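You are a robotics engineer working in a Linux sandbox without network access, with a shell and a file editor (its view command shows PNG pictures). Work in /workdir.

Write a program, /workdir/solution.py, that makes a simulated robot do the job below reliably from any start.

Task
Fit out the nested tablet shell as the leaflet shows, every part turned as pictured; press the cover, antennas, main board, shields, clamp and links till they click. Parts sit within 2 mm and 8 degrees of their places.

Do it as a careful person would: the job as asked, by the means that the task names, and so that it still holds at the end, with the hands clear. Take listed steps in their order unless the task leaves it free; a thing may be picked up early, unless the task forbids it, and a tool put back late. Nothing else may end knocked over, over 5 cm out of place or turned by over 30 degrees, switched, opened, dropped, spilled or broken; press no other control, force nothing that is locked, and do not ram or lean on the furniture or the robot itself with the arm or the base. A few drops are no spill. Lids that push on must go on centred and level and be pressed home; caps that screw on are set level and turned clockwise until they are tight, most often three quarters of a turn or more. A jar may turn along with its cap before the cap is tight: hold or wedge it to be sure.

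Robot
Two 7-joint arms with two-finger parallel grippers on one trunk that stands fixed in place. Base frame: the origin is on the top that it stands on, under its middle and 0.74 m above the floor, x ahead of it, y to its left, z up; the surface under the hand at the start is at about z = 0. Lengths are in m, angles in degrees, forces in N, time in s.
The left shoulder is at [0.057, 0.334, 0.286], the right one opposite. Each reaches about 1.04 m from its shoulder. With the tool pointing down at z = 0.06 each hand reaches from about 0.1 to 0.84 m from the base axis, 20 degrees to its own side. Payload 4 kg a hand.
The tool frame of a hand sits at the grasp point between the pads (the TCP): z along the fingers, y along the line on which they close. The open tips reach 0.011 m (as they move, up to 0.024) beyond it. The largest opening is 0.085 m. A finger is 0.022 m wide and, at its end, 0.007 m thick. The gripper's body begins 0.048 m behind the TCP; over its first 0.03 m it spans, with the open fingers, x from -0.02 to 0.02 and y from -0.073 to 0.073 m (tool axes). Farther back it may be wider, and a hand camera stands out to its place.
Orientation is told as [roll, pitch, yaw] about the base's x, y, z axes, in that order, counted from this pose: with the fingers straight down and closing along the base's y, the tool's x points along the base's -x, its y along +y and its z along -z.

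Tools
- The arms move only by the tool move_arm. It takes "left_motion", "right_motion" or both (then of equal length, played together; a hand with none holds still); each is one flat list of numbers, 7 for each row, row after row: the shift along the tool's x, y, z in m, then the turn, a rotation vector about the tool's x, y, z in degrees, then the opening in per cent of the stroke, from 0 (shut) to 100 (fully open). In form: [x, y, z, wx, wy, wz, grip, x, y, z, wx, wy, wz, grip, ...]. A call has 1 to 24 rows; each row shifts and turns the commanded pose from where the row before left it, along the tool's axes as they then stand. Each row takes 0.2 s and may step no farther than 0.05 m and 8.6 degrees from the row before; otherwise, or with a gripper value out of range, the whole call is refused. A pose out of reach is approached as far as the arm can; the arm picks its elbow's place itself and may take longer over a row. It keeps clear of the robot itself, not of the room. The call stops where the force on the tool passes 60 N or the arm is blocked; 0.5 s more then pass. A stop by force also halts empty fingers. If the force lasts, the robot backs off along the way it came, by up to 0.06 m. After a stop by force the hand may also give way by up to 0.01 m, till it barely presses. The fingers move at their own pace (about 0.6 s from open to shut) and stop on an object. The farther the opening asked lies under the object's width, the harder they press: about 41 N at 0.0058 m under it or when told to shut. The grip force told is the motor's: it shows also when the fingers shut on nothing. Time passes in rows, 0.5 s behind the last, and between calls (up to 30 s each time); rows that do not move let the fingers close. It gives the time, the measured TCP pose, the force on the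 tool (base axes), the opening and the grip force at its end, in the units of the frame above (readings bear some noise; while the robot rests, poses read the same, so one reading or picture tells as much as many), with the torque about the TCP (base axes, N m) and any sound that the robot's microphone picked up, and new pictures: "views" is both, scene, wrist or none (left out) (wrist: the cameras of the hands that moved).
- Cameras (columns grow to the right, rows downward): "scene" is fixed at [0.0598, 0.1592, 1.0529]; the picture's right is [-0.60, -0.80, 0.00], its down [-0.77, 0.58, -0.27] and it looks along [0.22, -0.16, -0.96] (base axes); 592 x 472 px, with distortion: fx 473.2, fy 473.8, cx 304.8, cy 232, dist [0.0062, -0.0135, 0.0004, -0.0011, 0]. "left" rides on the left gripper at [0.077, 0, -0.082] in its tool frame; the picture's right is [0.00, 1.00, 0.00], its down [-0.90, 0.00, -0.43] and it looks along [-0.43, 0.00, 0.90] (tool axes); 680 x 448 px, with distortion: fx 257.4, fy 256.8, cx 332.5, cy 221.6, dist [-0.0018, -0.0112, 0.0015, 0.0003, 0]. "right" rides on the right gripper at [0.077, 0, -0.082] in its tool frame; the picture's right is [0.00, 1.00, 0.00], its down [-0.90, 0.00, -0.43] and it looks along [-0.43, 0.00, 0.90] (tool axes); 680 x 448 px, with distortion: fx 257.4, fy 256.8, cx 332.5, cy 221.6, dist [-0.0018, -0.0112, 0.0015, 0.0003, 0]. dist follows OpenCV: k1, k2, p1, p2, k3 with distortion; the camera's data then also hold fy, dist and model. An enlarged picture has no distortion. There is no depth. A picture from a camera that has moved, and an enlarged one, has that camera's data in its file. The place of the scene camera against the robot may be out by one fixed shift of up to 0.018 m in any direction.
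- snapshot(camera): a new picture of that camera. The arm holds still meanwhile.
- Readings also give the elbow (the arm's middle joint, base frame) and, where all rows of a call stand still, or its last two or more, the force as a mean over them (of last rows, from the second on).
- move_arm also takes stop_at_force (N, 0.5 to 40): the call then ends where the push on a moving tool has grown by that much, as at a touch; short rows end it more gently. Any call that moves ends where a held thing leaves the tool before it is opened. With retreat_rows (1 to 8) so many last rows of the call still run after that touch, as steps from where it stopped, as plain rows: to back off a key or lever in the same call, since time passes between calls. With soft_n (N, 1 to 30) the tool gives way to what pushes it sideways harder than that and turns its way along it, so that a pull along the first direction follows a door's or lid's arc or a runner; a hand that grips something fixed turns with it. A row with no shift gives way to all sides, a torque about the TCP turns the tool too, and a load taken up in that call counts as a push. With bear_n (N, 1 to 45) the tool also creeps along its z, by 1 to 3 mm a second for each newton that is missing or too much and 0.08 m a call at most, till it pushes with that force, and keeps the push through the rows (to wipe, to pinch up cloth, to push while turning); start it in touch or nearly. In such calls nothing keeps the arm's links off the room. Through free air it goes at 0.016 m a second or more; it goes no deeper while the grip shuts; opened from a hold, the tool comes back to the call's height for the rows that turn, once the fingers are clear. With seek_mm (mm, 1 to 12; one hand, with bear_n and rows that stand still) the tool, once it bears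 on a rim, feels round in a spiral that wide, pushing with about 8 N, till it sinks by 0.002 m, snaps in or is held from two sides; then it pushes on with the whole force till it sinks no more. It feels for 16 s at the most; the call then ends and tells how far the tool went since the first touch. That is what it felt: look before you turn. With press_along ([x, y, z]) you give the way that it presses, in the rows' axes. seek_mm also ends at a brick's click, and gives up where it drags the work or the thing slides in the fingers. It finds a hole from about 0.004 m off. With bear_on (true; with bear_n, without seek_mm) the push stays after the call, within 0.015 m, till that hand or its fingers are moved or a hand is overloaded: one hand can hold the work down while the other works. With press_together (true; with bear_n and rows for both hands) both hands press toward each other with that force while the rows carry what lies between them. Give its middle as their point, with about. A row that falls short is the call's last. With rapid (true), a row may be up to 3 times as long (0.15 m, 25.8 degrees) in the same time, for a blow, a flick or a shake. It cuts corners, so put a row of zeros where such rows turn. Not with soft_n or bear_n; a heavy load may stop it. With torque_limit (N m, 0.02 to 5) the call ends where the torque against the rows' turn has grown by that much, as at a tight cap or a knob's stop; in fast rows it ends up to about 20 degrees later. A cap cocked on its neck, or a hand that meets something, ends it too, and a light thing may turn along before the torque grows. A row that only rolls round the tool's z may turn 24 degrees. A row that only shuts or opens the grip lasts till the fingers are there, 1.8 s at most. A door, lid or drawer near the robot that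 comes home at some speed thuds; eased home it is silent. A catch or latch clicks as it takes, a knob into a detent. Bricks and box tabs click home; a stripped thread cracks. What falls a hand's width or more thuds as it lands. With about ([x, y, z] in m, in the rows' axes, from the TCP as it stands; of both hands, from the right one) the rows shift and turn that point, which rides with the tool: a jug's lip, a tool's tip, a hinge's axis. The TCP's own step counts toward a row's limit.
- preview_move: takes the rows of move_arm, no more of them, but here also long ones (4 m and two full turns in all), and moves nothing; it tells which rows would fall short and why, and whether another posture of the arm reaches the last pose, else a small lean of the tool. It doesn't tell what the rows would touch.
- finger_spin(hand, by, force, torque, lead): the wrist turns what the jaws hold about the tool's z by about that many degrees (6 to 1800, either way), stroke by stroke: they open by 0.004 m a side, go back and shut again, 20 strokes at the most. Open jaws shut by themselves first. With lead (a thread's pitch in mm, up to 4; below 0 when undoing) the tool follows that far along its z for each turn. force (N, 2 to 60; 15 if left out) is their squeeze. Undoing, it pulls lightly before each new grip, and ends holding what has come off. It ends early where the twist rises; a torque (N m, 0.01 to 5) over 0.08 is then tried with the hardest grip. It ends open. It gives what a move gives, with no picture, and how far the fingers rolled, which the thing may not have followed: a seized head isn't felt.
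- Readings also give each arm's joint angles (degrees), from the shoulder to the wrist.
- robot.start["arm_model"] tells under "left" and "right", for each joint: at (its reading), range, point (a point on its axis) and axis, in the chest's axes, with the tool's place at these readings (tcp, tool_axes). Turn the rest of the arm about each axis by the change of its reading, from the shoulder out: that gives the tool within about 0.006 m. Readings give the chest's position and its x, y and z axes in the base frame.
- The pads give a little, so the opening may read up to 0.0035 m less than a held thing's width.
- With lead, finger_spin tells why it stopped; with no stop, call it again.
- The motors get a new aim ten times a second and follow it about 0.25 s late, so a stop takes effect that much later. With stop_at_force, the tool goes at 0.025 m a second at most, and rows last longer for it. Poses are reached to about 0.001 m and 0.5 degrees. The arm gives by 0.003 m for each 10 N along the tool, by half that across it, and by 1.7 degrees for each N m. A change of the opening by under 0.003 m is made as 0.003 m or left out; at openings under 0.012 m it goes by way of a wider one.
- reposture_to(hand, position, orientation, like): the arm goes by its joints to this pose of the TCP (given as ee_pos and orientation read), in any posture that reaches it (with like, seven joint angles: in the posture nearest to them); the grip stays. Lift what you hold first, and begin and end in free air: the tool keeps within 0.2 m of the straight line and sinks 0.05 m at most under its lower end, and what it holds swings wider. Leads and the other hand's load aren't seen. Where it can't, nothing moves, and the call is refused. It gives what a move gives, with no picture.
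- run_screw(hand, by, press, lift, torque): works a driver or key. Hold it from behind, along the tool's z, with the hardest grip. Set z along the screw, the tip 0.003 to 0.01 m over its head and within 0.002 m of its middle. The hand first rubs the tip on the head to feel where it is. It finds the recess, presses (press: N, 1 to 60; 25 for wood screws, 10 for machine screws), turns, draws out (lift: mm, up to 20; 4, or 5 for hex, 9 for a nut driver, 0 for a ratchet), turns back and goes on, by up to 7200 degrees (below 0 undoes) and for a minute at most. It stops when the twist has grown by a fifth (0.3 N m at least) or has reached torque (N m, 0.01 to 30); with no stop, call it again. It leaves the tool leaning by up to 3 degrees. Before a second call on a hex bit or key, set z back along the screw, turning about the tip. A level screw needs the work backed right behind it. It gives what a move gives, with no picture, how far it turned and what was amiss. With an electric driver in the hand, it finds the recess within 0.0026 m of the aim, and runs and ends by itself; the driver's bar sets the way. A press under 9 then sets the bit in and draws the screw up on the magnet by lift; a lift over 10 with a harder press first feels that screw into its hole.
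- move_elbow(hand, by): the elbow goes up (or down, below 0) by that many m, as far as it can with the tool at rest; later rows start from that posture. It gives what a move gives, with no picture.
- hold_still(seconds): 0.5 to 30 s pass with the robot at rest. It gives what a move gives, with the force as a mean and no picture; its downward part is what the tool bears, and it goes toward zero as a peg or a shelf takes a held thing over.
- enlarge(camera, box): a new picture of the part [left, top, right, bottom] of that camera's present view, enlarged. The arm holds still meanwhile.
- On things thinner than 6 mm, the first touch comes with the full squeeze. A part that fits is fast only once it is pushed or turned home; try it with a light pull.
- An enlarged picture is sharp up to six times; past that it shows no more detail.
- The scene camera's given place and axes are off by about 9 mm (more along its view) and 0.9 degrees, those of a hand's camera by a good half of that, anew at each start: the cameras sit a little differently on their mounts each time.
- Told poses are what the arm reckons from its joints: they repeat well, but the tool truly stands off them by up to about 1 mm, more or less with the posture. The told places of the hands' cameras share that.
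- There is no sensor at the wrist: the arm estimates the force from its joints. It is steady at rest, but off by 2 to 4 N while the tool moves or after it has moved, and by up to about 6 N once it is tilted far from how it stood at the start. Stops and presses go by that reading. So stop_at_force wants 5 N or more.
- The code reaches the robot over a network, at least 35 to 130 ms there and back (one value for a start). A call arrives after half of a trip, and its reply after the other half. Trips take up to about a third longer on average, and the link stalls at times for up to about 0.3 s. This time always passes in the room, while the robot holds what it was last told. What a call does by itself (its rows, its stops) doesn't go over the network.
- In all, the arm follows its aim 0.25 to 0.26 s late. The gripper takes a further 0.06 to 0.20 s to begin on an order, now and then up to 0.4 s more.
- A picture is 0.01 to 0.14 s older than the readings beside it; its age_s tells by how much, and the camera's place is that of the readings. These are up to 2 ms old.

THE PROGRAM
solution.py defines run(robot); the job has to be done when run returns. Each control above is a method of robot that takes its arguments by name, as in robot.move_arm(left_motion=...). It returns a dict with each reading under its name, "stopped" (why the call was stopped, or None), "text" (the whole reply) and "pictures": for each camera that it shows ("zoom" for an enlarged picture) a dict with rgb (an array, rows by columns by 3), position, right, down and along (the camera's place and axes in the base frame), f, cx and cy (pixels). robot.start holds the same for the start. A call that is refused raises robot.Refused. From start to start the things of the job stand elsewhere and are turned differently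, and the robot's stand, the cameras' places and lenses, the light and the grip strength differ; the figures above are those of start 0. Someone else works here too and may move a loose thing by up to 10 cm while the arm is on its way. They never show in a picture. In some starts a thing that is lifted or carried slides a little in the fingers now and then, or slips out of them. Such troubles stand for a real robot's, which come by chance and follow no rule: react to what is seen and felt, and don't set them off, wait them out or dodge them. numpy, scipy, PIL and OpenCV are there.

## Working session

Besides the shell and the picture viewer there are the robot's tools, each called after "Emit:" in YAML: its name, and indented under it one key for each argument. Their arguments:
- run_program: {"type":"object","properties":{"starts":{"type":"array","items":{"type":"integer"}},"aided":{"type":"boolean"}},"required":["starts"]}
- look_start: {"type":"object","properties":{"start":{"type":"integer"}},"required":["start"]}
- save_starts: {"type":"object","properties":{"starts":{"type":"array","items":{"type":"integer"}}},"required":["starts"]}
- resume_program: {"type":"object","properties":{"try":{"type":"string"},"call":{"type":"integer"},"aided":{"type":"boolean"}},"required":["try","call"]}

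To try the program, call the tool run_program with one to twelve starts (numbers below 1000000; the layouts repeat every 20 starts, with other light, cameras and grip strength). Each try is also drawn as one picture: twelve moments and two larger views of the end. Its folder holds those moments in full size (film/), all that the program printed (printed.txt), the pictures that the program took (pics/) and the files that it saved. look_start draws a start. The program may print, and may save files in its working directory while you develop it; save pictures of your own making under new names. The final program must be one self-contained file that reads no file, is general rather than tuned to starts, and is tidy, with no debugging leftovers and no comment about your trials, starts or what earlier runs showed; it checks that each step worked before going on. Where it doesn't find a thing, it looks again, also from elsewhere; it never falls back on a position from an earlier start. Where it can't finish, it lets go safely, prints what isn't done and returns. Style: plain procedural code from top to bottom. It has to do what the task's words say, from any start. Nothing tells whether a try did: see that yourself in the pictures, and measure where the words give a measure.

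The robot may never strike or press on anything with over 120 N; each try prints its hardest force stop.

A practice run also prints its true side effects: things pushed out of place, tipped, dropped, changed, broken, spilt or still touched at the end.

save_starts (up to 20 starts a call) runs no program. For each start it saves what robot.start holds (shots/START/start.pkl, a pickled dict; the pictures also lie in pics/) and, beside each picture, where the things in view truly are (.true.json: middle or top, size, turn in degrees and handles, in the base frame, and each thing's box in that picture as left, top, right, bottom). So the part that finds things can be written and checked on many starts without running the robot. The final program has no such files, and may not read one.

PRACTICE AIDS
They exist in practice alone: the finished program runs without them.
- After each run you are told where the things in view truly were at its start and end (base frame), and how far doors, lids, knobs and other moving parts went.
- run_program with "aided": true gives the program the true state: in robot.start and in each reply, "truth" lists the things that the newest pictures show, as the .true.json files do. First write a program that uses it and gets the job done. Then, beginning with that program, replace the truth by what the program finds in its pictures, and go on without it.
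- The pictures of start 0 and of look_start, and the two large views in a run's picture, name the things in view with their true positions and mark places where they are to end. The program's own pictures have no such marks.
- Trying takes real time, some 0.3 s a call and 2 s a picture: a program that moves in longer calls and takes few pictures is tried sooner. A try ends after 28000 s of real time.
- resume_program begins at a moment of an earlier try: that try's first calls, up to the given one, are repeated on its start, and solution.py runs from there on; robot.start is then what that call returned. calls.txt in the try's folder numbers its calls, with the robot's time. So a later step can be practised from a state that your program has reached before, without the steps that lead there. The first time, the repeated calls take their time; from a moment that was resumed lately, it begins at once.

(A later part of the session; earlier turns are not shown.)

```bash
cd /workdir && cat src/a_motion.py
```

```text
from collections import namedtuple
from types import SimpleNamespace

import cv2
import numpy as np
from scipy.ndimage import gaussian_filter1d, maximum_filter1d
from scipy.optimize import least_squares
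from scipy.spatial.transform import Rotation

# A frame maps its own points to the base: origin + axes @ point.
Frame = namedtuple("Frame", "origin axes")
# A pose of a hand: its TCP, its turn about the vertical and its lean about the closing line.
Pose = namedtuple("Pose", "position yaw lean", defaults=[0.0])

UP = np.array([0.0, 0.0, 1.0])
STROKE = 85.0
WRIST_BEHIND = 309.5
WRIST_REACH = (256.0, 700.0)
WRIST_DEAD_ZONE = 25.0
# How far the fingertips reach beyond the TCP at these openings.
TIP_GAPS = [0.0, 12.0, 21.0, 30.0, 45.0, 50.5, 69.0, 85.0]
TIP_REACH = [23.9, 24.0, 23.8, 23.3, 21.6, 20.6, 16.3, 10.8]
# The outermost points of a hand in its tool frame: fingertips, knuckles, camera and wrist.
HAND_OUTLINE = np.array([(x, y * side, z) for side in (-1, 1) for x, y, z in (
    (11, 40, 20), (-11, 40, 20), (20, 73, -48), (-20, 73, -48), (98, 20, -68), (50, 50, -140), (-50, 50, -140))])


class Trouble(Exception):
    """A step did not work out."""


# ---------------------------------------------------------------- geometry

def turn(axis, degrees):
    return Rotation.from_euler(axis, degrees, degrees=True).as_matrix()


def small_turn(vector):
    return Rotation.from_rotvec(vector, degrees=True).as_matrix()


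def wrap(degrees, period=360.0):
    return (degrees + period / 2) % period - period / 2


def level_frame(x, y, z, yaw):
    return Frame(np.array([x, y, z], float), turn("z", yaw))


def yaw_of(frame):
    return np.degrees(np.arctan2(frame.axes[1, 0], frame.axes[0, 0]))


def tilt_of(frame):
    return np.degrees(np.arccos(np.clip(frame.axes[2, 2], -1, 1)))


def outward(frame, points):
    return frame.origin + np.asarray(points, float) @ frame.axes.T


def inward(frame, points):
    return (np.asarray(points, float) - frame.origin) @ frame.axes


def compose(outer, inner):
    return Frame(outward(outer, inner.origin), outer.axes @ inner.axes)


def relative(outer, frame):
    return Frame(inward(outer, frame.origin), outer.axes.T @ frame.axes)


def corners(half_x, half_y, z=0.0):
    return np.array([[-half_x, -half_y, z], [half_x, -half_y, z], [half_x, half_y, z], [-half_x, half_y, z]])


# ---------------------------------------------------------------- moving the hands

def tool_frame(pose):
    axes = turn("z", pose.yaw) @ turn("y", pose.lean) @ np.diag([-1.0, 1.0, -1.0])
    return Frame(np.asarray(pose.position, float), axes)


def raised(pose, by):
    return pose._replace(position=pose.position + UP * by)


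def at_height(pose, z):
    return raised(pose, z - pose.position[2])


def make_hand(robot, name):
    """The record of one arm: its readings, its last aim and what is known of its camera."""
    start = robot.start
    shoulder = np.add(start["chest position"], start["arm_model"][name]["point"][1]) * 1000
    hand = SimpleNamespace(robot=robot, name=name, side=1 if name == "left" else -1, shoulder=shoulder,
                           opening=STROKE, tip_error=0.0, shell=None, parked=False)
    take_reading(hand, start)
    hand.aim = hand.tool
    hand.lens = start["pictures"][name]
    hand.mount = relative(hand.tool, told_camera(hand.lens))
    hand.mount_error = Frame(np.zeros(3), np.eye(3))
    pose = Pose(hand.tool.origin, start[name + "_orientation"][2])
    winding = bearing(hand, pose) + 180 - hand.side * start[name + "_joint angles"][6]
    hand.pose = pose._replace(yaw=winding + wrap(pose.yaw - winding))
    return hand


def take_reading(hand, reply):
    axes = turn("xyz", reply[hand.name + "_orientation"]) @ np.diag([-1.0, 1.0, -1.0])
    hand.tool = Frame(np.array(reply[hand.name + "_ee_pos"]) * 1000, axes)
    hand.gap = reply[hand.name + "_finger_gap"] * 1000
    hand.squeeze = reply[hand.name + "_gripper_force"]
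    hand.force = np.array(reply[hand.name + "_contact_force"])


def tip_reach(hand, gap):
    return np.interp(gap, TIP_GAPS, TIP_REACH) + hand.tip_error


def wrist_from_shoulder(hand, pose):
    return outward(tool_frame(pose), [0, 0, -WRIST_BEHIND]) - hand.shoulder


def bearing(hand, pose):
    x, y, _ = wrist_from_shoulder(hand, pose)
    return np.degrees(np.arctan2(y, x))


def unwound(hand, pose):
    """The same pose with its yaw counted so that the last joint stays inside its range on the way."""
    base = bearing(hand, pose)
    return pose._replace(yaw=base + (pose.yaw - base) % 360)


def clear_of_room(hand, pose):
    """Whether the hand keeps off the leaflet that leans behind the shell, and off the ends of the bench."""
    if hand.shell is None:
        return True
    x, y, z = inward(hand.shell, outward(tool_frame(pose), HAND_OUTLINE)).T
    return bool(np.all((np.abs(x) < 640) & (y < np.where(np.abs(x) < 300, 130 + z / 2, 350))))


def within_reach(hand, pose):
    distance = np.linalg.norm(wrist_from_shoulder(hand, pose))
    return (WRIST_REACH[0] <= distance <= WRIST_REACH[1] and clear_of_room(hand, pose)
            and abs(wrap(pose.yaw - bearing(hand, pose))) >= WRIST_DEAD_ZONE)


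def path(hand, start, goal, step, angle):
    """Tool frames from start to goal: a straight line, bent outward where it passes too near the shoulder."""
    nearest = min(WRIST_REACH[0], *(np.linalg.norm(wrist_from_shoulder(hand, end)) for end in (start, goal)))
    line = np.linspace([*start.position, *start[1:]], [*goal.position, *goal[1:]], 40)
    for row in line[1:-1]:
        wrist = wrist_from_shoulder(hand, Pose(row[:3], *row[3:]))
        radius = np.hypot(*wrist[:2])
        row[:2] += wrist[:2] / radius * max(np.sqrt(max(nearest ** 2 - wrist[2] ** 2, 0)) - radius, 0)
    steps = np.diff(line, axis=0)
    lengths = np.maximum(np.linalg.norm(steps[:, :3], axis=1) / step, np.linalg.norm(steps[:, 3:], axis=1) / angle)
    gone = np.cumsum([0, *(lengths + 1e-9)])
    stops = np.linspace(0, gone[-1], int(np.ceil(gone[-1])) + 1)[1:]
    rows = np.column_stack([np.interp(stops, gone, column) for column in line.T])
    return [tool_frame(Pose(row[:3], *row[3:])) for row in rows]


def rows_along(start, frames, opening):
    rows = []
    for before, frame in zip([start] + frames, frames):
        step = relative(before, frame)
        spin = Rotation.from_matrix(step.axes).as_rotvec(degrees=True)
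        rows += [*(step.origin / 1000), *spin, np.clip(100 * opening / STROKE, 0, 100)]
    return [float(value) for value in rows]


def send(hand, frames, **options):
    """Moves the tool through these frames and gives the reply of the last call."""
    hand.parked = False
    for first in range(0, len(frames), 24):
        batch = frames[first:first + 24]
        motion = {hand.name + "_motion": rows_along(hand.aim, batch, hand.opening)}
        reply = hand.robot.move_arm(**motion, views="none", **options)
        take_reading(hand, reply)
        hand.aim = batch[-1]
        if reply["stopped"] or "bear_n" in options or "fell short" in reply["text"]:
            hand.aim = hand.tool
            yaw = hand.pose.yaw + wrap(yaw_of(hand.tool) + 180 - hand.pose.yaw)
            hand.pose = hand.pose._replace(position=hand.tool.origin, yaw=yaw)
            break
    return reply


def trust_reading(hand, share):
    """In free air the measured pose tells where the robot's own aim lies."""
    error = relative(hand.aim, hand.tool)
    spin = Rotation.from_matrix(error.axes).as_rotvec(degrees=True)
    hand.aim = compose(hand.aim, Frame(error.origin * share, small_turn(spin * share)))


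def move(hand, goal, step=35.0, **options):
    """One move to the goal, which may end in contact."""
    goal = unwound(hand, goal)
    frames = path(hand, hand.pose, goal, step, 7.5)
    hand.pose = goal
    return send(hand, frames, **options)


def go(hand, goal, step=35.0, within=None):
    """Moves through free air and checks that the hand got there; with 'within' it is nudged that near."""
    for _ in range(9):
        reply = move(hand, goal, step)
        miss = hand.tool.origin - goal.position
        if reply["stopped"] or np.linalg.norm(miss) > 5 or np.linalg.norm(hand.force) > 12:
            raise Trouble(f"the {hand.name} hand did not get through ({reply['stopped'] or 'something holds it back'})")
        trust_reading(hand, 0.3)
        if not within or np.abs(miss).max() <= within:
            break


def travel(hand, goal, height, step=35.0):
    """Goes up to a free height, across, and down to the goal."""
    height = max(height, min(goal.position[2], hand.pose.position[2]))
    if hand.pose.position[2] < height - 1:
        go(hand, at_height(hand.pose, height), step)
    go(hand, at_height(goal, max(height, goal.position[2])), step)
    if goal.position[2] < height:
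        go(hand, goal, step)


def set_opening(hand, opening):
    hand.opening = opening
    return send(hand, [hand.aim])


def can_follow(hand, poses):
    """Whether the arm reaches these poses one after the other, clear of the rest of the robot."""
    if not all(within_reach(hand, pose) for pose in poses):
        return False
    frames, before = [], hand.pose
    for pose in poses:
        pose = unwound(hand, pose)
        frames += path(hand, before, pose, 150.0, 60.0)
        before = pose
    motion = {hand.name + "_motion": rows_along(hand.aim, frames[:24], hand.opening)}
    try:
        return "fall short" not in hand.robot.preview_move(**motion)["text"]
    except hand.robot.Refused:
        return False


def park(hand):
    """Takes the hand high up in front of its shoulder, clear of the work and of the other arm."""
    if not hand.parked:
        travel(hand, Pose(np.array([hand.shoulder[0] + 270, hand.shoulder[1], 480.0]), 180.0), 150.0)
        hand.parked = True


def take_turn(hand, hands):
    for other in hands:
        if other is not hand:
            park(other)


# ---------------------------------------------------------------- pictures

def told_camera(picture):
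    left, _, right = np.linalg.svd(np.array([picture["right"], picture["down"], picture["along"]]).T)
    return Frame(np.array(picture["position"]) * 1000, left @ right)


def make_view(picture, camera):
    image = picture.get("rgb")
    return SimpleNamespace(image=image, camera=camera, told=told_camera(picture), dist=picture.get("dist"),
                           focal=np.array([picture["f"], picture.get("fy", picture["f"])]),
                           centre=np.array([picture["cx"], picture["cy"]]) - 0.5)


def project(view, points):
    seen = inward(view.camera, points)
    flat = seen[..., :2] / np.maximum(seen[..., 2:], 1.0)
    if view.dist is not None:
        k1, k2, p1, p2, k3 = view.dist
        x, y = flat[..., 0], flat[..., 1]
        r2 = np.minimum(x * x + y * y, 3.0)
        radial = 1 + r2 * (k1 + r2 * (k2 + r2 * k3))
        flat = np.stack([x * radial + 2 * p1 * x * y + p2 * (r2 + 2 * x * x),
                         y * radial + p1 * (r2 + 2 * y * y) + 2 * p2 * x * y], -1)
    return flat * view.focal + view.centre


def sample(view, points):
    """The colours at a grid of points, and which of them lie in the picture."""
    pixels = project(view, points).astype(np.float32)
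    height, width = view.image.shape[:2]
    inside = np.all((pixels > 1) & (pixels < [width - 2, height - 2]), -1)
    colours = cv2.remap(view.image.astype(np.float32), pixels[..., 0], pixels[..., 1], cv2.INTER_LINEAR)
    return colours, inside


def plan_grid(half_x, half_y, pitch):
    x = np.arange(-round(half_x / pitch), round(half_x / pitch) + 1) * pitch
    y = np.arange(-round(half_y / pitch), round(half_y / pitch) + 1) * pitch
    return np.stack(np.broadcast_arrays(x[None, :], y[:, None], 0.0), -1)


def finish_view(hand, picture):
    view = make_view(picture, compose(told_camera(picture), hand.mount_error))
    view.tool = hand.tool
    return view


def wide_view(hand):
    return finish_view(hand, hand.robot.snapshot(camera=hand.name)["pictures"][hand.name])


def close_view(hand, points):
    """An enlarged picture that takes in these points, as far as the camera sees them."""
    camera = compose(compose(hand.tool, hand.mount), hand.mount_error)
    pixels = project(make_view(hand.lens, camera), points)
    size = np.array(hand.lens["rgb"].shape[1::-1])
    low, high = np.clip(pixels.min(0), 0, size), np.clip(pixels.max(0), 0, size)
    extent = np.maximum(high - low, size / 6)
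    low = np.clip((low + high - extent) / 2, 0, size - extent)
    box = [int(value) for value in (*low, *(low + extent))]
    return finish_view(hand, hand.robot.enlarge(camera=hand.name, box=box)["pictures"]["zoom"])


def pose_to_see(point, yaw, height, ahead=8.0, aside=0.0):
    """The pose at which the camera sees the point so many degrees ahead of straight down, and so many aside."""
    offset = (height + 82 - point[2]) * np.tan(np.radians([ahead, aside, 0])) - [77, 0, 0]
    return Pose(np.array([point[0], point[1], height]) - turn("z", yaw) @ offset, yaw)
```

```bash
cd /workdir && cat src/b_shell.py
```

```text
# ---------------------------------------------------------------- the shell

FLOOR = 13.5
BOSSES = np.array([(-22, -67), (12, -67), (72, -66), (110, -64), (-111, -30), (-111, 30),
                   (20, 67), (72, 66), (110, 64)], float)
BOSSES = np.column_stack([BOSSES, np.full(len(BOSSES), 2.75)])


def spot_nest(view):
    """The rough frame of the nest, a light rim round a dark shell, up to half a turn."""
    pitch = 2.0
    below = level_frame(*view.camera.origin[:2], FLOOR, 0)
    grid = outward(below, plan_grid(350, 650, pitch))
    colours, inside = sample(view, grid)
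    grey = np.where(inside, colours.min(-1), np.median(colours[inside])).astype(np.float32)
    best = (0.0, None)
    for yaw in np.arange(-180, 0, 3.0):
        x, y, _ = np.abs(plan_grid(170, 170, pitch) @ turn("z", yaw)).transpose(2, 0, 1)
        rim = np.maximum(x - 118, y - 73)
        pattern = np.select([rim < 0, rim < 14], [0.0, 1.0], 0.1).astype(np.float32)
        fit = cv2.matchTemplate(grey, pattern, cv2.TM_CCOEFF_NORMED, mask=(rim < 24).astype(np.float32))
        fit[~np.isfinite(fit) | (fit > 1)] = 0
        row, column = np.unravel_index(fit.argmax(), fit.shape)
        if fit[row, column] > best[0]:
            half = len(pattern) // 2
            best = (fit[row, column], level_frame(*grid[row + half, column + half], yaw))
    return best[1] if best[0] > 0.5 else None


def peak_offset(before, at, after):
    return 0.5 * (before - after) / np.minimum(before - 2 * at + after, -1e-9)


def find_bosses(view, shell, search):
    """The shell's brass inserts that show in the view: their numbers and the rays to them."""
    pitch, half = 0.15, 18
    radius = np.linalg.norm(plan_grid(half * pitch, half * pitch, pitch), axis=-1)
    ring = cv2.GaussianBlur(((radius > 0.7) & (radius < 1.65)).astype(np.float32), (0, 0), 1.5)
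    numbers, rays = [], []
    for number, boss in enumerate(BOSSES):
        grid = outward(shell, boss + plan_grid(search + half * pitch, search + half * pitch, pitch))
        colours, inside = sample(view, grid)
        brass = colours[..., 0] - colours[..., 2] + 0.3 * colours.mean(-1)
        fit = cv2.matchTemplate(brass, ring, cv2.TM_CCOEFF_NORMED)
        fit *= cv2.erode(inside.astype(np.uint8), np.ones(ring.shape, np.uint8))[half:-half, half:-half]
        row, column = np.unravel_index(fit.argmax(), fit.shape)
        if fit[row, column] > 0.78 and 0 < min(row, column) and max(row, column) < len(fit) - 1:
            fine = [peak_offset(*fit[row, column - 1:column + 2]), peak_offset(*fit[row - 1:row + 2, column]), 0]
            ray = inward(view.camera, grid[row + half, column + half] + shell.axes @ fine * pitch)
            numbers.append(number)
            rays.append(ray[:2] / ray[2])
    return np.array(numbers, int), np.reshape(rays, (-1, 2))


def boss_misses(camera, shell, numbers, rays):
    """How far, in mm across the line of sight, the inserts lie from the rays to them."""
    seen = inward(camera, outward(shell, BOSSES[numbers]))
    return seen[:, :2] - rays * seen[:, 2:]


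def adjust_camera(hand, sightings):
    """Fits the camera's true seat on the hand and the shell's frame to all sightings of the inserts."""
    def unpack(values):
        mount_error = Frame(values[:3], small_turn(values[3:6]))
        shell = level_frame(*(hand.shell.origin + [*values[6:8], 0]), yaw_of(hand.shell) + values[8])
        return mount_error, shell, values[9:].reshape(-1, 6)

    def misses(values):
        mount_error, shell, arm_errors = unpack(values)
        found = []
        for (told, numbers, rays), error in zip(sightings, arm_errors):
            camera = compose(told, mount_error)
            camera = Frame(camera.origin + error[:3], small_turn(error[3:]) @ camera.axes)
            found.append(boss_misses(camera, shell, numbers, rays).ravel() / 0.05)
        priors = [values[:3] / 6, values[3:6] / 0.6, (arm_errors / [0.3, 0.3, 0.2, 0.06, 0.06, 0.03]).ravel()]
        return np.concatenate(found + priors)

    solution = least_squares(misses, np.zeros(9 + 6 * len(sightings)), loss="soft_l1", f_scale=2.0)
    hand.mount_error, hand.shell, _ = unpack(solution.x)
    return 0.05 * np.median(np.abs(solution.fun[:sum(rays.size for _, _, rays in sightings)]))


def calibrate(hand, shell):
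    """Looks at the shell from several sides, to learn where it and this hand's camera truly are."""
    hand.shell, sightings = shell, []
    for angle, height in ((0, 170), (45, 220), (90, 210), (135, 220), (180, 170), (225, 220), (270, 210)):
        pose = pose_to_see(hand.shell.origin, yaw_of(shell) % 180 - 90 + hand.side * angle, height)
        if len(sightings) == 5 or not can_follow(hand, [pose]):
            continue
        travel(hand, pose, 170.0)
        view = close_view(hand, outward(hand.shell, corners(130, 85)))
        options = [hand.shell]
        if not sightings:
            options.append(compose(hand.shell, level_frame(0, 0, 0, 180)))
        results = [find_bosses(view, option, 13.0) for option in options]
        best = int(np.argmax([len(numbers) for numbers, _ in results]))
        if len(results[best][0]) >= (4 if sightings else 6):
            hand.shell = options[best]
            sightings.append((view.told, *results[best]))
            miss = adjust_camera(hand, sightings)
    if len(sightings) < 3 or miss > 0.15:
        raise Trouble(f"the {hand.name} camera does not see the shell well enough")


def feel_floor(hand):
    """Touches the shell's floor with the shut fingers, which tells their true height."""
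    for spot in ((19, 31, 0), (19, -31, 0), (-73, 0, 0)):
        for angle in (90, 180):
            above = Pose(outward(hand.shell, spot) + UP * (TIP_REACH[0] + 4), yaw_of(hand.shell) + angle * hand.side)
            if can_follow(hand, [above]):
                hand.opening = 0.0
                travel(hand, above, 90.0)
                move(hand, raised(above, -6.5), step=1.5)
                hand.tip_error = hand.tool.origin[2] + 0.1 - FLOOR - TIP_REACH[0]
                move(hand, raised(above, 30))
                if abs(hand.tip_error) > 1.8:
                    raise Trouble("the shell's floor is not where the camera sees it")
                return
    raise Trouble(f"the {hand.name} hand does not reach the shell")


def find_shell(hands):
    """Looks down from several places until the nest shows."""
    for x, y in ((350, 100), (350, -100), (350, 300), (350, -300), (450, 150), (250, -150)):
        hand = hands[0] if y > 0 else hands[1]
        take_turn(hand, hands)
        pose = Pose(np.array([x, y, 350.0]), 0.0, 10.0)
        pose = pose._replace(yaw=hand.side * max(0, hand.side * bearing(hand, pose) + 35))
        if can_follow(hand, [pose]):
            travel(hand, pose, 250.0)
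            nest = spot_nest(wide_view(hand))
            if nest is not None:
                return nest
    raise Trouble("the shell is nowhere to be seen")
```

```bash
cd /workdir && cat src/c_parts.py
```

```text
# ---------------------------------------------------------------- what the parts look like

# A mark is a block or disc of one colour, in the axes that its part has when fitted, with z = 0 at the part's foot.
Mark = namedtuple("Mark", "x y half_x half_y bottom top colour round")
# The first mark of a kind is its body. 'period' is the least turn after which it looks the same.
Kind = namedtuple("Kind", "name size period marks")

MAT, TABLE, SHELL_GREY = (150, 160, 172), (60, 90, 80), (62, 62, 70)
BLACK, STEEL, WHITE, CREAM = (48, 47, 46), (180, 175, 172), (215, 210, 208), (215, 205, 180)
GOLD, ORANGE, RED = (175, 150, 85), (195, 105, 50), (180, 52, 50)


def block(x, y, length, width, bottom, top, colour):
    return Mark(x, y, length / 2, width / 2, bottom, top, colour, False)


def patch(x, y, length, width, height, colour):
    return block(x, y, length, width, height, height, colour)


def disc(x, y, diameter, bottom, top, colour):
    return Mark(x, y, diameter / 2, diameter / 2, bottom, top, colour, True)


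def shield(name, width, colour):
    holes = [disc(x, y * (width / 2 - 4), 1.2, 3, 3, BLACK) for x in (-10, 10) for y in (-1, 1)]
    return Kind(name, (28, width, 3), 180, [block(0, 0, 28, width, 0, 3, colour)] + holes)


CHARGING_BOARD = Kind("charging board", (25, 44, 3), 360, [
    block(0, 0, 25, 44, 0, 1, (40, 38, 36)), block(5.5, 17.9, 12.6, 6.4, 1, 2.6, (175, 162, 135)),
    block(-7.2, 14.4, 8.4, 13, 1, 2.6, STEEL), block(-2.3, 0.2, 7, 14.4, 1, 2.6, STEEL),
    block(-8.5, -14.5, 6.2, 13, 1, 2.6, (175, 162, 135)), block(6.8, -18, 9.8, 6.4, 1, 2.6, STEEL),
    block(9.1, 0, 7.6, 8.6, 1, 3, STEEL), block(-9.1, 0, 3.6, 12.5, 1, 2.4, CREAM),
    disc(8.3, 11.5, 5.5, 1, 1, (160, 148, 125)), disc(8.3, -11.5, 5.5, 1, 1, (160, 148, 125)),
    disc(-1.1, -18.1, 4.6, 1, 2, STEEL)])
COVER = Kind("port cover", (12, 30, 5), 180, [
    block(0, 0, 12, 30, 0, 5, (215, 205, 192)), disc(0, 12, 2.6, 5, 5, STEEL), disc(0, -12, 2.6, 5, 5, STEEL)])
SPEAKER = Kind("speaker", (20, 30, 6), 180, [
    block(0, 0, 19.7, 29.7, 0.8, 5.2, BLACK), block(0, 0, 15, 23, 5.5, 6, STEEL), patch(0, 0, 10.6, 18.4, 6, (58, 60, 68)),
    patch(0, 0, 6, 14, 6, STEEL)])
MOTOR = Kind("motor", (12, 12, 5), 0, [disc(0, 0, 12, 0, 5, STEEL), disc(0, 0, 8.8, 5, 5, RED)])
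JACK = Kind("headphone jack", (14, 12, 6), 360, [
    block(0, 0, 14, 12, 0, 6, (70, 155, 80)), patch(0, 2.45, 5.2, 7.1, 6, BLACK),
    *[patch(x, -4.3, 2.6, 2.8, 6, GOLD) for x in (-4.6, 0, 4.6)]])
KEYS = Kind("volume keys", (24, 12, 6), 360, [
    block(0, -1.7, 24, 8.6, 0, 6, ORANGE), *[block(x, 4.3, 10.8, 3.4, 1, 5, STEEL) for x in (-5.9, 5.9)]])
FRONT_CAMERA = Kind("front camera", (12, 12, 6), 90, [
    block(0, 0, 12, 12, 0, 4.5, BLACK), disc(0, 0, 7.8, 6, 6, STEEL), disc(0, 0, 3.9, 6, 6, (35, 65, 150))])
REAR_CAMERA = Kind("rear camera", (14, 14, 6), 90, [
    block(0, 0, 14, 14, 0, 5.5, (200, 155, 50)), patch(0, 0, 8, 8, 6, (225, 200, 125))])
ANTENNA = Kind("antenna", (26, 14, 5), 180, [
    block(0, 0, 26, 14, 0, 5, (62, 100, 175)), *[patch(x, 0, 1.3, 9.3, 5, GOLD) for x in (-9, -4.5, 0, 4.5, 9)],
    *[patch(x, y, 4.5, 1.3, 5, GOLD) for x, y in ((-6.75, 4), (-2.25, -4), (2.25, 4), (6.75, -4))]])
MAIN_BOARD = Kind("main board", (50, 88, 4), 360, [
    block(0, 0, 50, 88, 0, 1.2, (35, 100, 55)), block(-17, 0, 16, 14, 1.2, 3, STEEL),
    block(21.5, 0, 7, 14, 1.2, 3, CREAM), block(20, 33, 5.2, 8.2, 1.2, 2.5, CREAM),
    block(20, -33, 5.2, 8.2, 1.2, 2.5, CREAM), patch(-3, 24, 26, 24, 3.5, STEEL), patch(-3, 24, 24, 22, 3.5, BLACK),
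    patch(-3, -22, 26, 16, 3.5, STEEL), patch(-3, -22, 24, 14, 3.5, BLACK)])
LARGE_SHIELD = shield("large shield", 26, (205, 202, 198))
SMALL_SHIELD = shield("small shield", 18, (200, 112, 55))
CLAMP = Kind("ribbon clamp", (10, 24, 6), 180, [
    block(0, 0, 10, 24, 0, 6, (210, 180, 45)), disc(0, 9, 2.6, 6, 6, STEEL), disc(0, -9, 2.6, 6, 6, STEEL)])
CELL = Kind("battery cell", (90, 44, 4), 360, [
    block(0, 0, 90, 44, 0, 4, (170, 168, 168)), block(-40.25, 0, 9.5, 44, 0, 4, (205, 140, 35)),
    patch(4.6, 0, 74, 38, 4, WHITE), patch(4.6, -4.7, 74, 1.5, 4, (55, 90, 160))])
LINK = Kind("battery link", (39, 12, 4), 360, [
    block(0, 0, 39, 12, 2, 4, RED), block(-15, 0, 9, 12, 0, 4, BLACK), patch(15.3, 0, 5.6, 9.1, 4, STEEL)])


def topmost_marks(kind, points):
    """The number of the mark that shows at each point from above, or -1 beside the part."""
    numbers = np.full(points.shape[:-1], -1)
    for number, mark in enumerate(kind.marks):
        x, y = np.abs(points[..., 0] - mark.x) / mark.half_x, np.abs(points[..., 1] - mark.y) / mark.half_y
        numbers[(np.hypot(x, y) if mark.round else np.maximum(x, y)) < 1] = number
    return numbers


def paint(kind, points, ground):
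    return np.array([mark.colour for mark in kind.marks] + [ground], np.float32)[topmost_marks(kind, points)]


def rim_of(mark, spacing):
    """Points along a mark's outline and the outward directions there."""
    if mark.round:
        angles = np.linspace(0, 2 * np.pi, max(8, int(6.3 * mark.half_x / spacing)), endpoint=False)
        normals = np.column_stack([np.cos(angles), np.sin(angles)])
        return [mark.x, mark.y] + normals * mark.half_x, normals
    points, normals, half = [], [], np.array([mark.half_x, mark.half_y])
    for normal in np.array([(1.0, 0), (-1, 0), (0, 1), (0, -1)]):
        span = half @ np.abs(normal[::-1]) - 0.5
        count = round(2 * span / spacing)
        for along in (np.arange(count) + 0.5) / max(count, 1) * 2 * span - span:
            points.append([mark.x, mark.y] + normal * half + normal[::-1] * along)
            normals.append(normal)
    return np.array(points), np.array(normals)


def edges_of(kind):
    """Where the colour changes: points at the edges' tops, outward directions, and how far the sides go down."""
    found = []
    for number, mark in enumerate(kind.marks):
        points, normals = rim_of(mark, max(0.7, max(kind.size) / 40))
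        inner, outer = (points + normals * step for step in (-0.2, 0.2))
        shows = (topmost_marks(kind, inner) == number) & (topmost_marks(kind, outer) < number)
        shows &= np.any(paint(kind, inner, MAT) != paint(kind, outer, MAT), axis=-1)
        beside = np.array([other.top for other in kind.marks] + [0])[topmost_marks(kind, outer)]
        depths = mark.top - np.clip(beside, mark.bottom, mark.top)
        found += [(*point, mark.top, *normal, 0, depth)
                  for point, normal, depth in zip(points[shows], normals[shows], depths[shows])]
    found = np.array(found)
    return found[:, :3], found[:, 3:6], found[:, 6]


# ---------------------------------------------------------------- finding parts in pictures

def tones(colours):
    """Brightness and two hues, such that more or less light only shifts the first."""
    red, green, blue = np.moveaxis(np.log(colours + 20), -1, 0)
    return np.stack([(red + green + blue) / 6, red - blue, green - (red + blue) / 2], -1).astype(np.float32)


def spot_parts(view, kind, middle, half, ground, count):
    """The likeliest rough frames of a part, with their scores, in a square round the middle at that level."""
    pitch = np.clip(max(kind.size) / 30, 0.8, 2.0)
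    grid = middle + UP * kind.size[2] + plan_grid(half + max(kind.size), half + max(kind.size), pitch / 2)
    colours, inside = sample(view, grid[:-1, :-1])
    colours[~inside] = np.median(colours[inside], axis=0) if inside.any() else 0
    picture = tones(cv2.resize(colours, None, fx=0.5, fy=0.5, interpolation=cv2.INTER_AREA))
    radius = np.hypot(*kind.size[:2]) / 2 + 4
    yaws = np.arange(0, kind.period or 1, 6.0)
    fits = []
    for yaw in yaws:
        points = plan_grid(radius, radius, pitch) @ turn("z", yaw)
        pattern = tones(cv2.GaussianBlur(paint(kind, points, ground), (0, 0), 0.7))
        mask = np.all(np.abs(points[..., :2]) < np.array(kind.size[:2]) / 2 + 3.5, -1).astype(np.float32)
        pattern = (pattern - pattern[mask > 0].mean(0)) * mask[..., None]
        spread = cv2.filter2D((picture ** 2).sum(-1), -1, mask) - (cv2.filter2D(picture, -1, mask) ** 2).sum(-1) / mask.sum()
        match = sum(cv2.filter2D(picture[..., n], -1, pattern[..., n]) for n in range(3))
        fits.append(2 * match / (np.maximum(spread, 0) + (pattern ** 2).sum()))
    best, which, places = np.max(fits, axis=0), np.argmax(fits, axis=0), grid[:-1:2, :-1:2] + [pitch / 4, pitch / 4, 0]
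    best[np.abs(places - middle)[..., :2].max(-1) > half] = -1
    found = []
    for _ in range(count):
        at = np.unravel_index(best.argmax(), best.shape)
        found.append((best[at], level_frame(*places[at][:2], middle[2], yaws[which[at]])))
        best[np.linalg.norm(places - places[at], axis=-1) < min(kind.size[:2])] = -1
    return found


def edge_profiles(view, kind, frame, offsets):
    """How sharply the colour changes across each edge of the part, and how each edge shifts as the part moves."""
    points, normals, depths = edges_of(kind)
    eye = inward(frame, view.camera.origin)
    side_shows = np.sum((eye - points) * normals, -1) > 0
    points = points - np.outer(depths * side_shows, UP)
    colours, inside = sample(view, outward(frame, points[:, None] + offsets[:, None] * normals[:, None]))
    step = offsets[1] - offsets[0]
    blur = max(0.12, 0.8 * np.linalg.norm(eye) / view.focal[0])
    slope = gaussian_filter1d(np.log(colours + 20), blur / step, axis=1, order=1) * 2.5 * blur / step
    rays = points - eye
    facing = normals - np.outer(np.sum(rays * normals, -1) / rays[:, 2], UP)
    seen = inside[:, len(offsets) // 2]
    return (np.linalg.norm(slope, axis=-1) * inside)[seen], np.hstack([facing, np.radians(np.cross(points, facing))])[seen]


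def nudged(frame, change):
    return compose(frame, Frame(np.asarray(change[:3], float), small_turn(change[3:])))


def slide_onto_edges(view, kind, frame, shift, angle):
    """Tries all shifts and turns of the part in its own plane, up to these sizes, and gives the best."""
    step, radius = 0.1, np.hypot(*kind.size[:2]) / 2
    count = int((1.5 * shift + np.radians(angle) * radius) / step) + 6
    strength, rates = edge_profiles(view, kind, frame, np.arange(-count, count + 1) * step)
    if not len(strength):
        return frame
    strength = maximum_filter1d(strength / (strength + 0.15), 3, axis=1)
    shifts = np.arange(-shift, shift + 0.01, 0.25)
    turns = np.linspace(-angle, angle, 2 * int(np.radians(angle) * radius / 0.3) + 3) if kind.period else [0.0]
    tries = np.stack(np.meshgrid(shifts, shifts, turns), -1).reshape(-1, 3)
    scores = sum(row[np.rint(tries @ rate[[0, 1, 5]] / step).astype(int) + count] for row, rate in zip(strength, rates))
    x, y, yaw = tries[np.argmax(scores)]
    return nudged(frame, [x, y, 0, 0, 0, yaw])


def settle_on_edges(views, kind, frame, freedom):
    """Fits the frame to the nearest edges, as far as 'freedom' lets it shift and turn; also gives the share that fit."""
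    offsets = np.linspace(-1.5, 1.5, 61)
    freedom = np.array(freedom, float) * [1, 1, 1, 1, 1, kind.period > 0] + 1e-3
    total = np.zeros(6)
    for width in (0.45, 0.35, 0.25, 0.25):
        strength, rates = map(np.concatenate, zip(*[edge_profiles(view, kind, frame, offsets) for view in views]))
        peaks = (strength >= maximum_filter1d(strength, 3, axis=1)) & (strength > 0.04)
        worth = peaks * strength / (strength + 0.15) * np.exp(-0.5 * (offsets / width) ** 2)
        misses, weights = offsets[worth.argmax(1)], worth.max(1, initial=0) / 0.3 ** 2
        change = np.linalg.solve(rates.T * weights @ rates + np.diag(freedom ** -2),
                                 rates.T @ (weights * misses) - total * freedom ** -2)
        frame, total = nudged(frame, change), total + change
    fitting = np.sum((weights > 0) & (np.abs(misses) < 0.26))
    return frame, fitting / max(len(misses), 0.6 * len(views) * len(edges_of(kind)[0]))


def colour_miss(view, kind, frame):
    """How far the colours of the marks lie from those in the picture, whatever the light; the worst one counts."""
    points = plan_grid(kind.size[0] / 2, kind.size[1] / 2, max(kind.size) / 60).reshape(1, -1, 3)
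    numbers = topmost_marks(kind, points)
    points[..., 2] = np.array([mark.top for mark in kind.marks])[numbers]
    colours, inside = sample(view, outward(frame, points))
    shown = [(mark.colour, np.median(colours[inside & (numbers == number)], axis=0))
             for number, mark in enumerate(kind.marks) if np.sum(inside & (numbers == number)) > 20]
    if not shown:
        return np.inf
    wanted, seen = tones(np.array(shown, float)).swapaxes(0, 1)
    misses = seen - wanted
    misses[:, 0] -= np.median(misses[:, 0])
    return np.linalg.norm(misses, axis=-1).mean()
```

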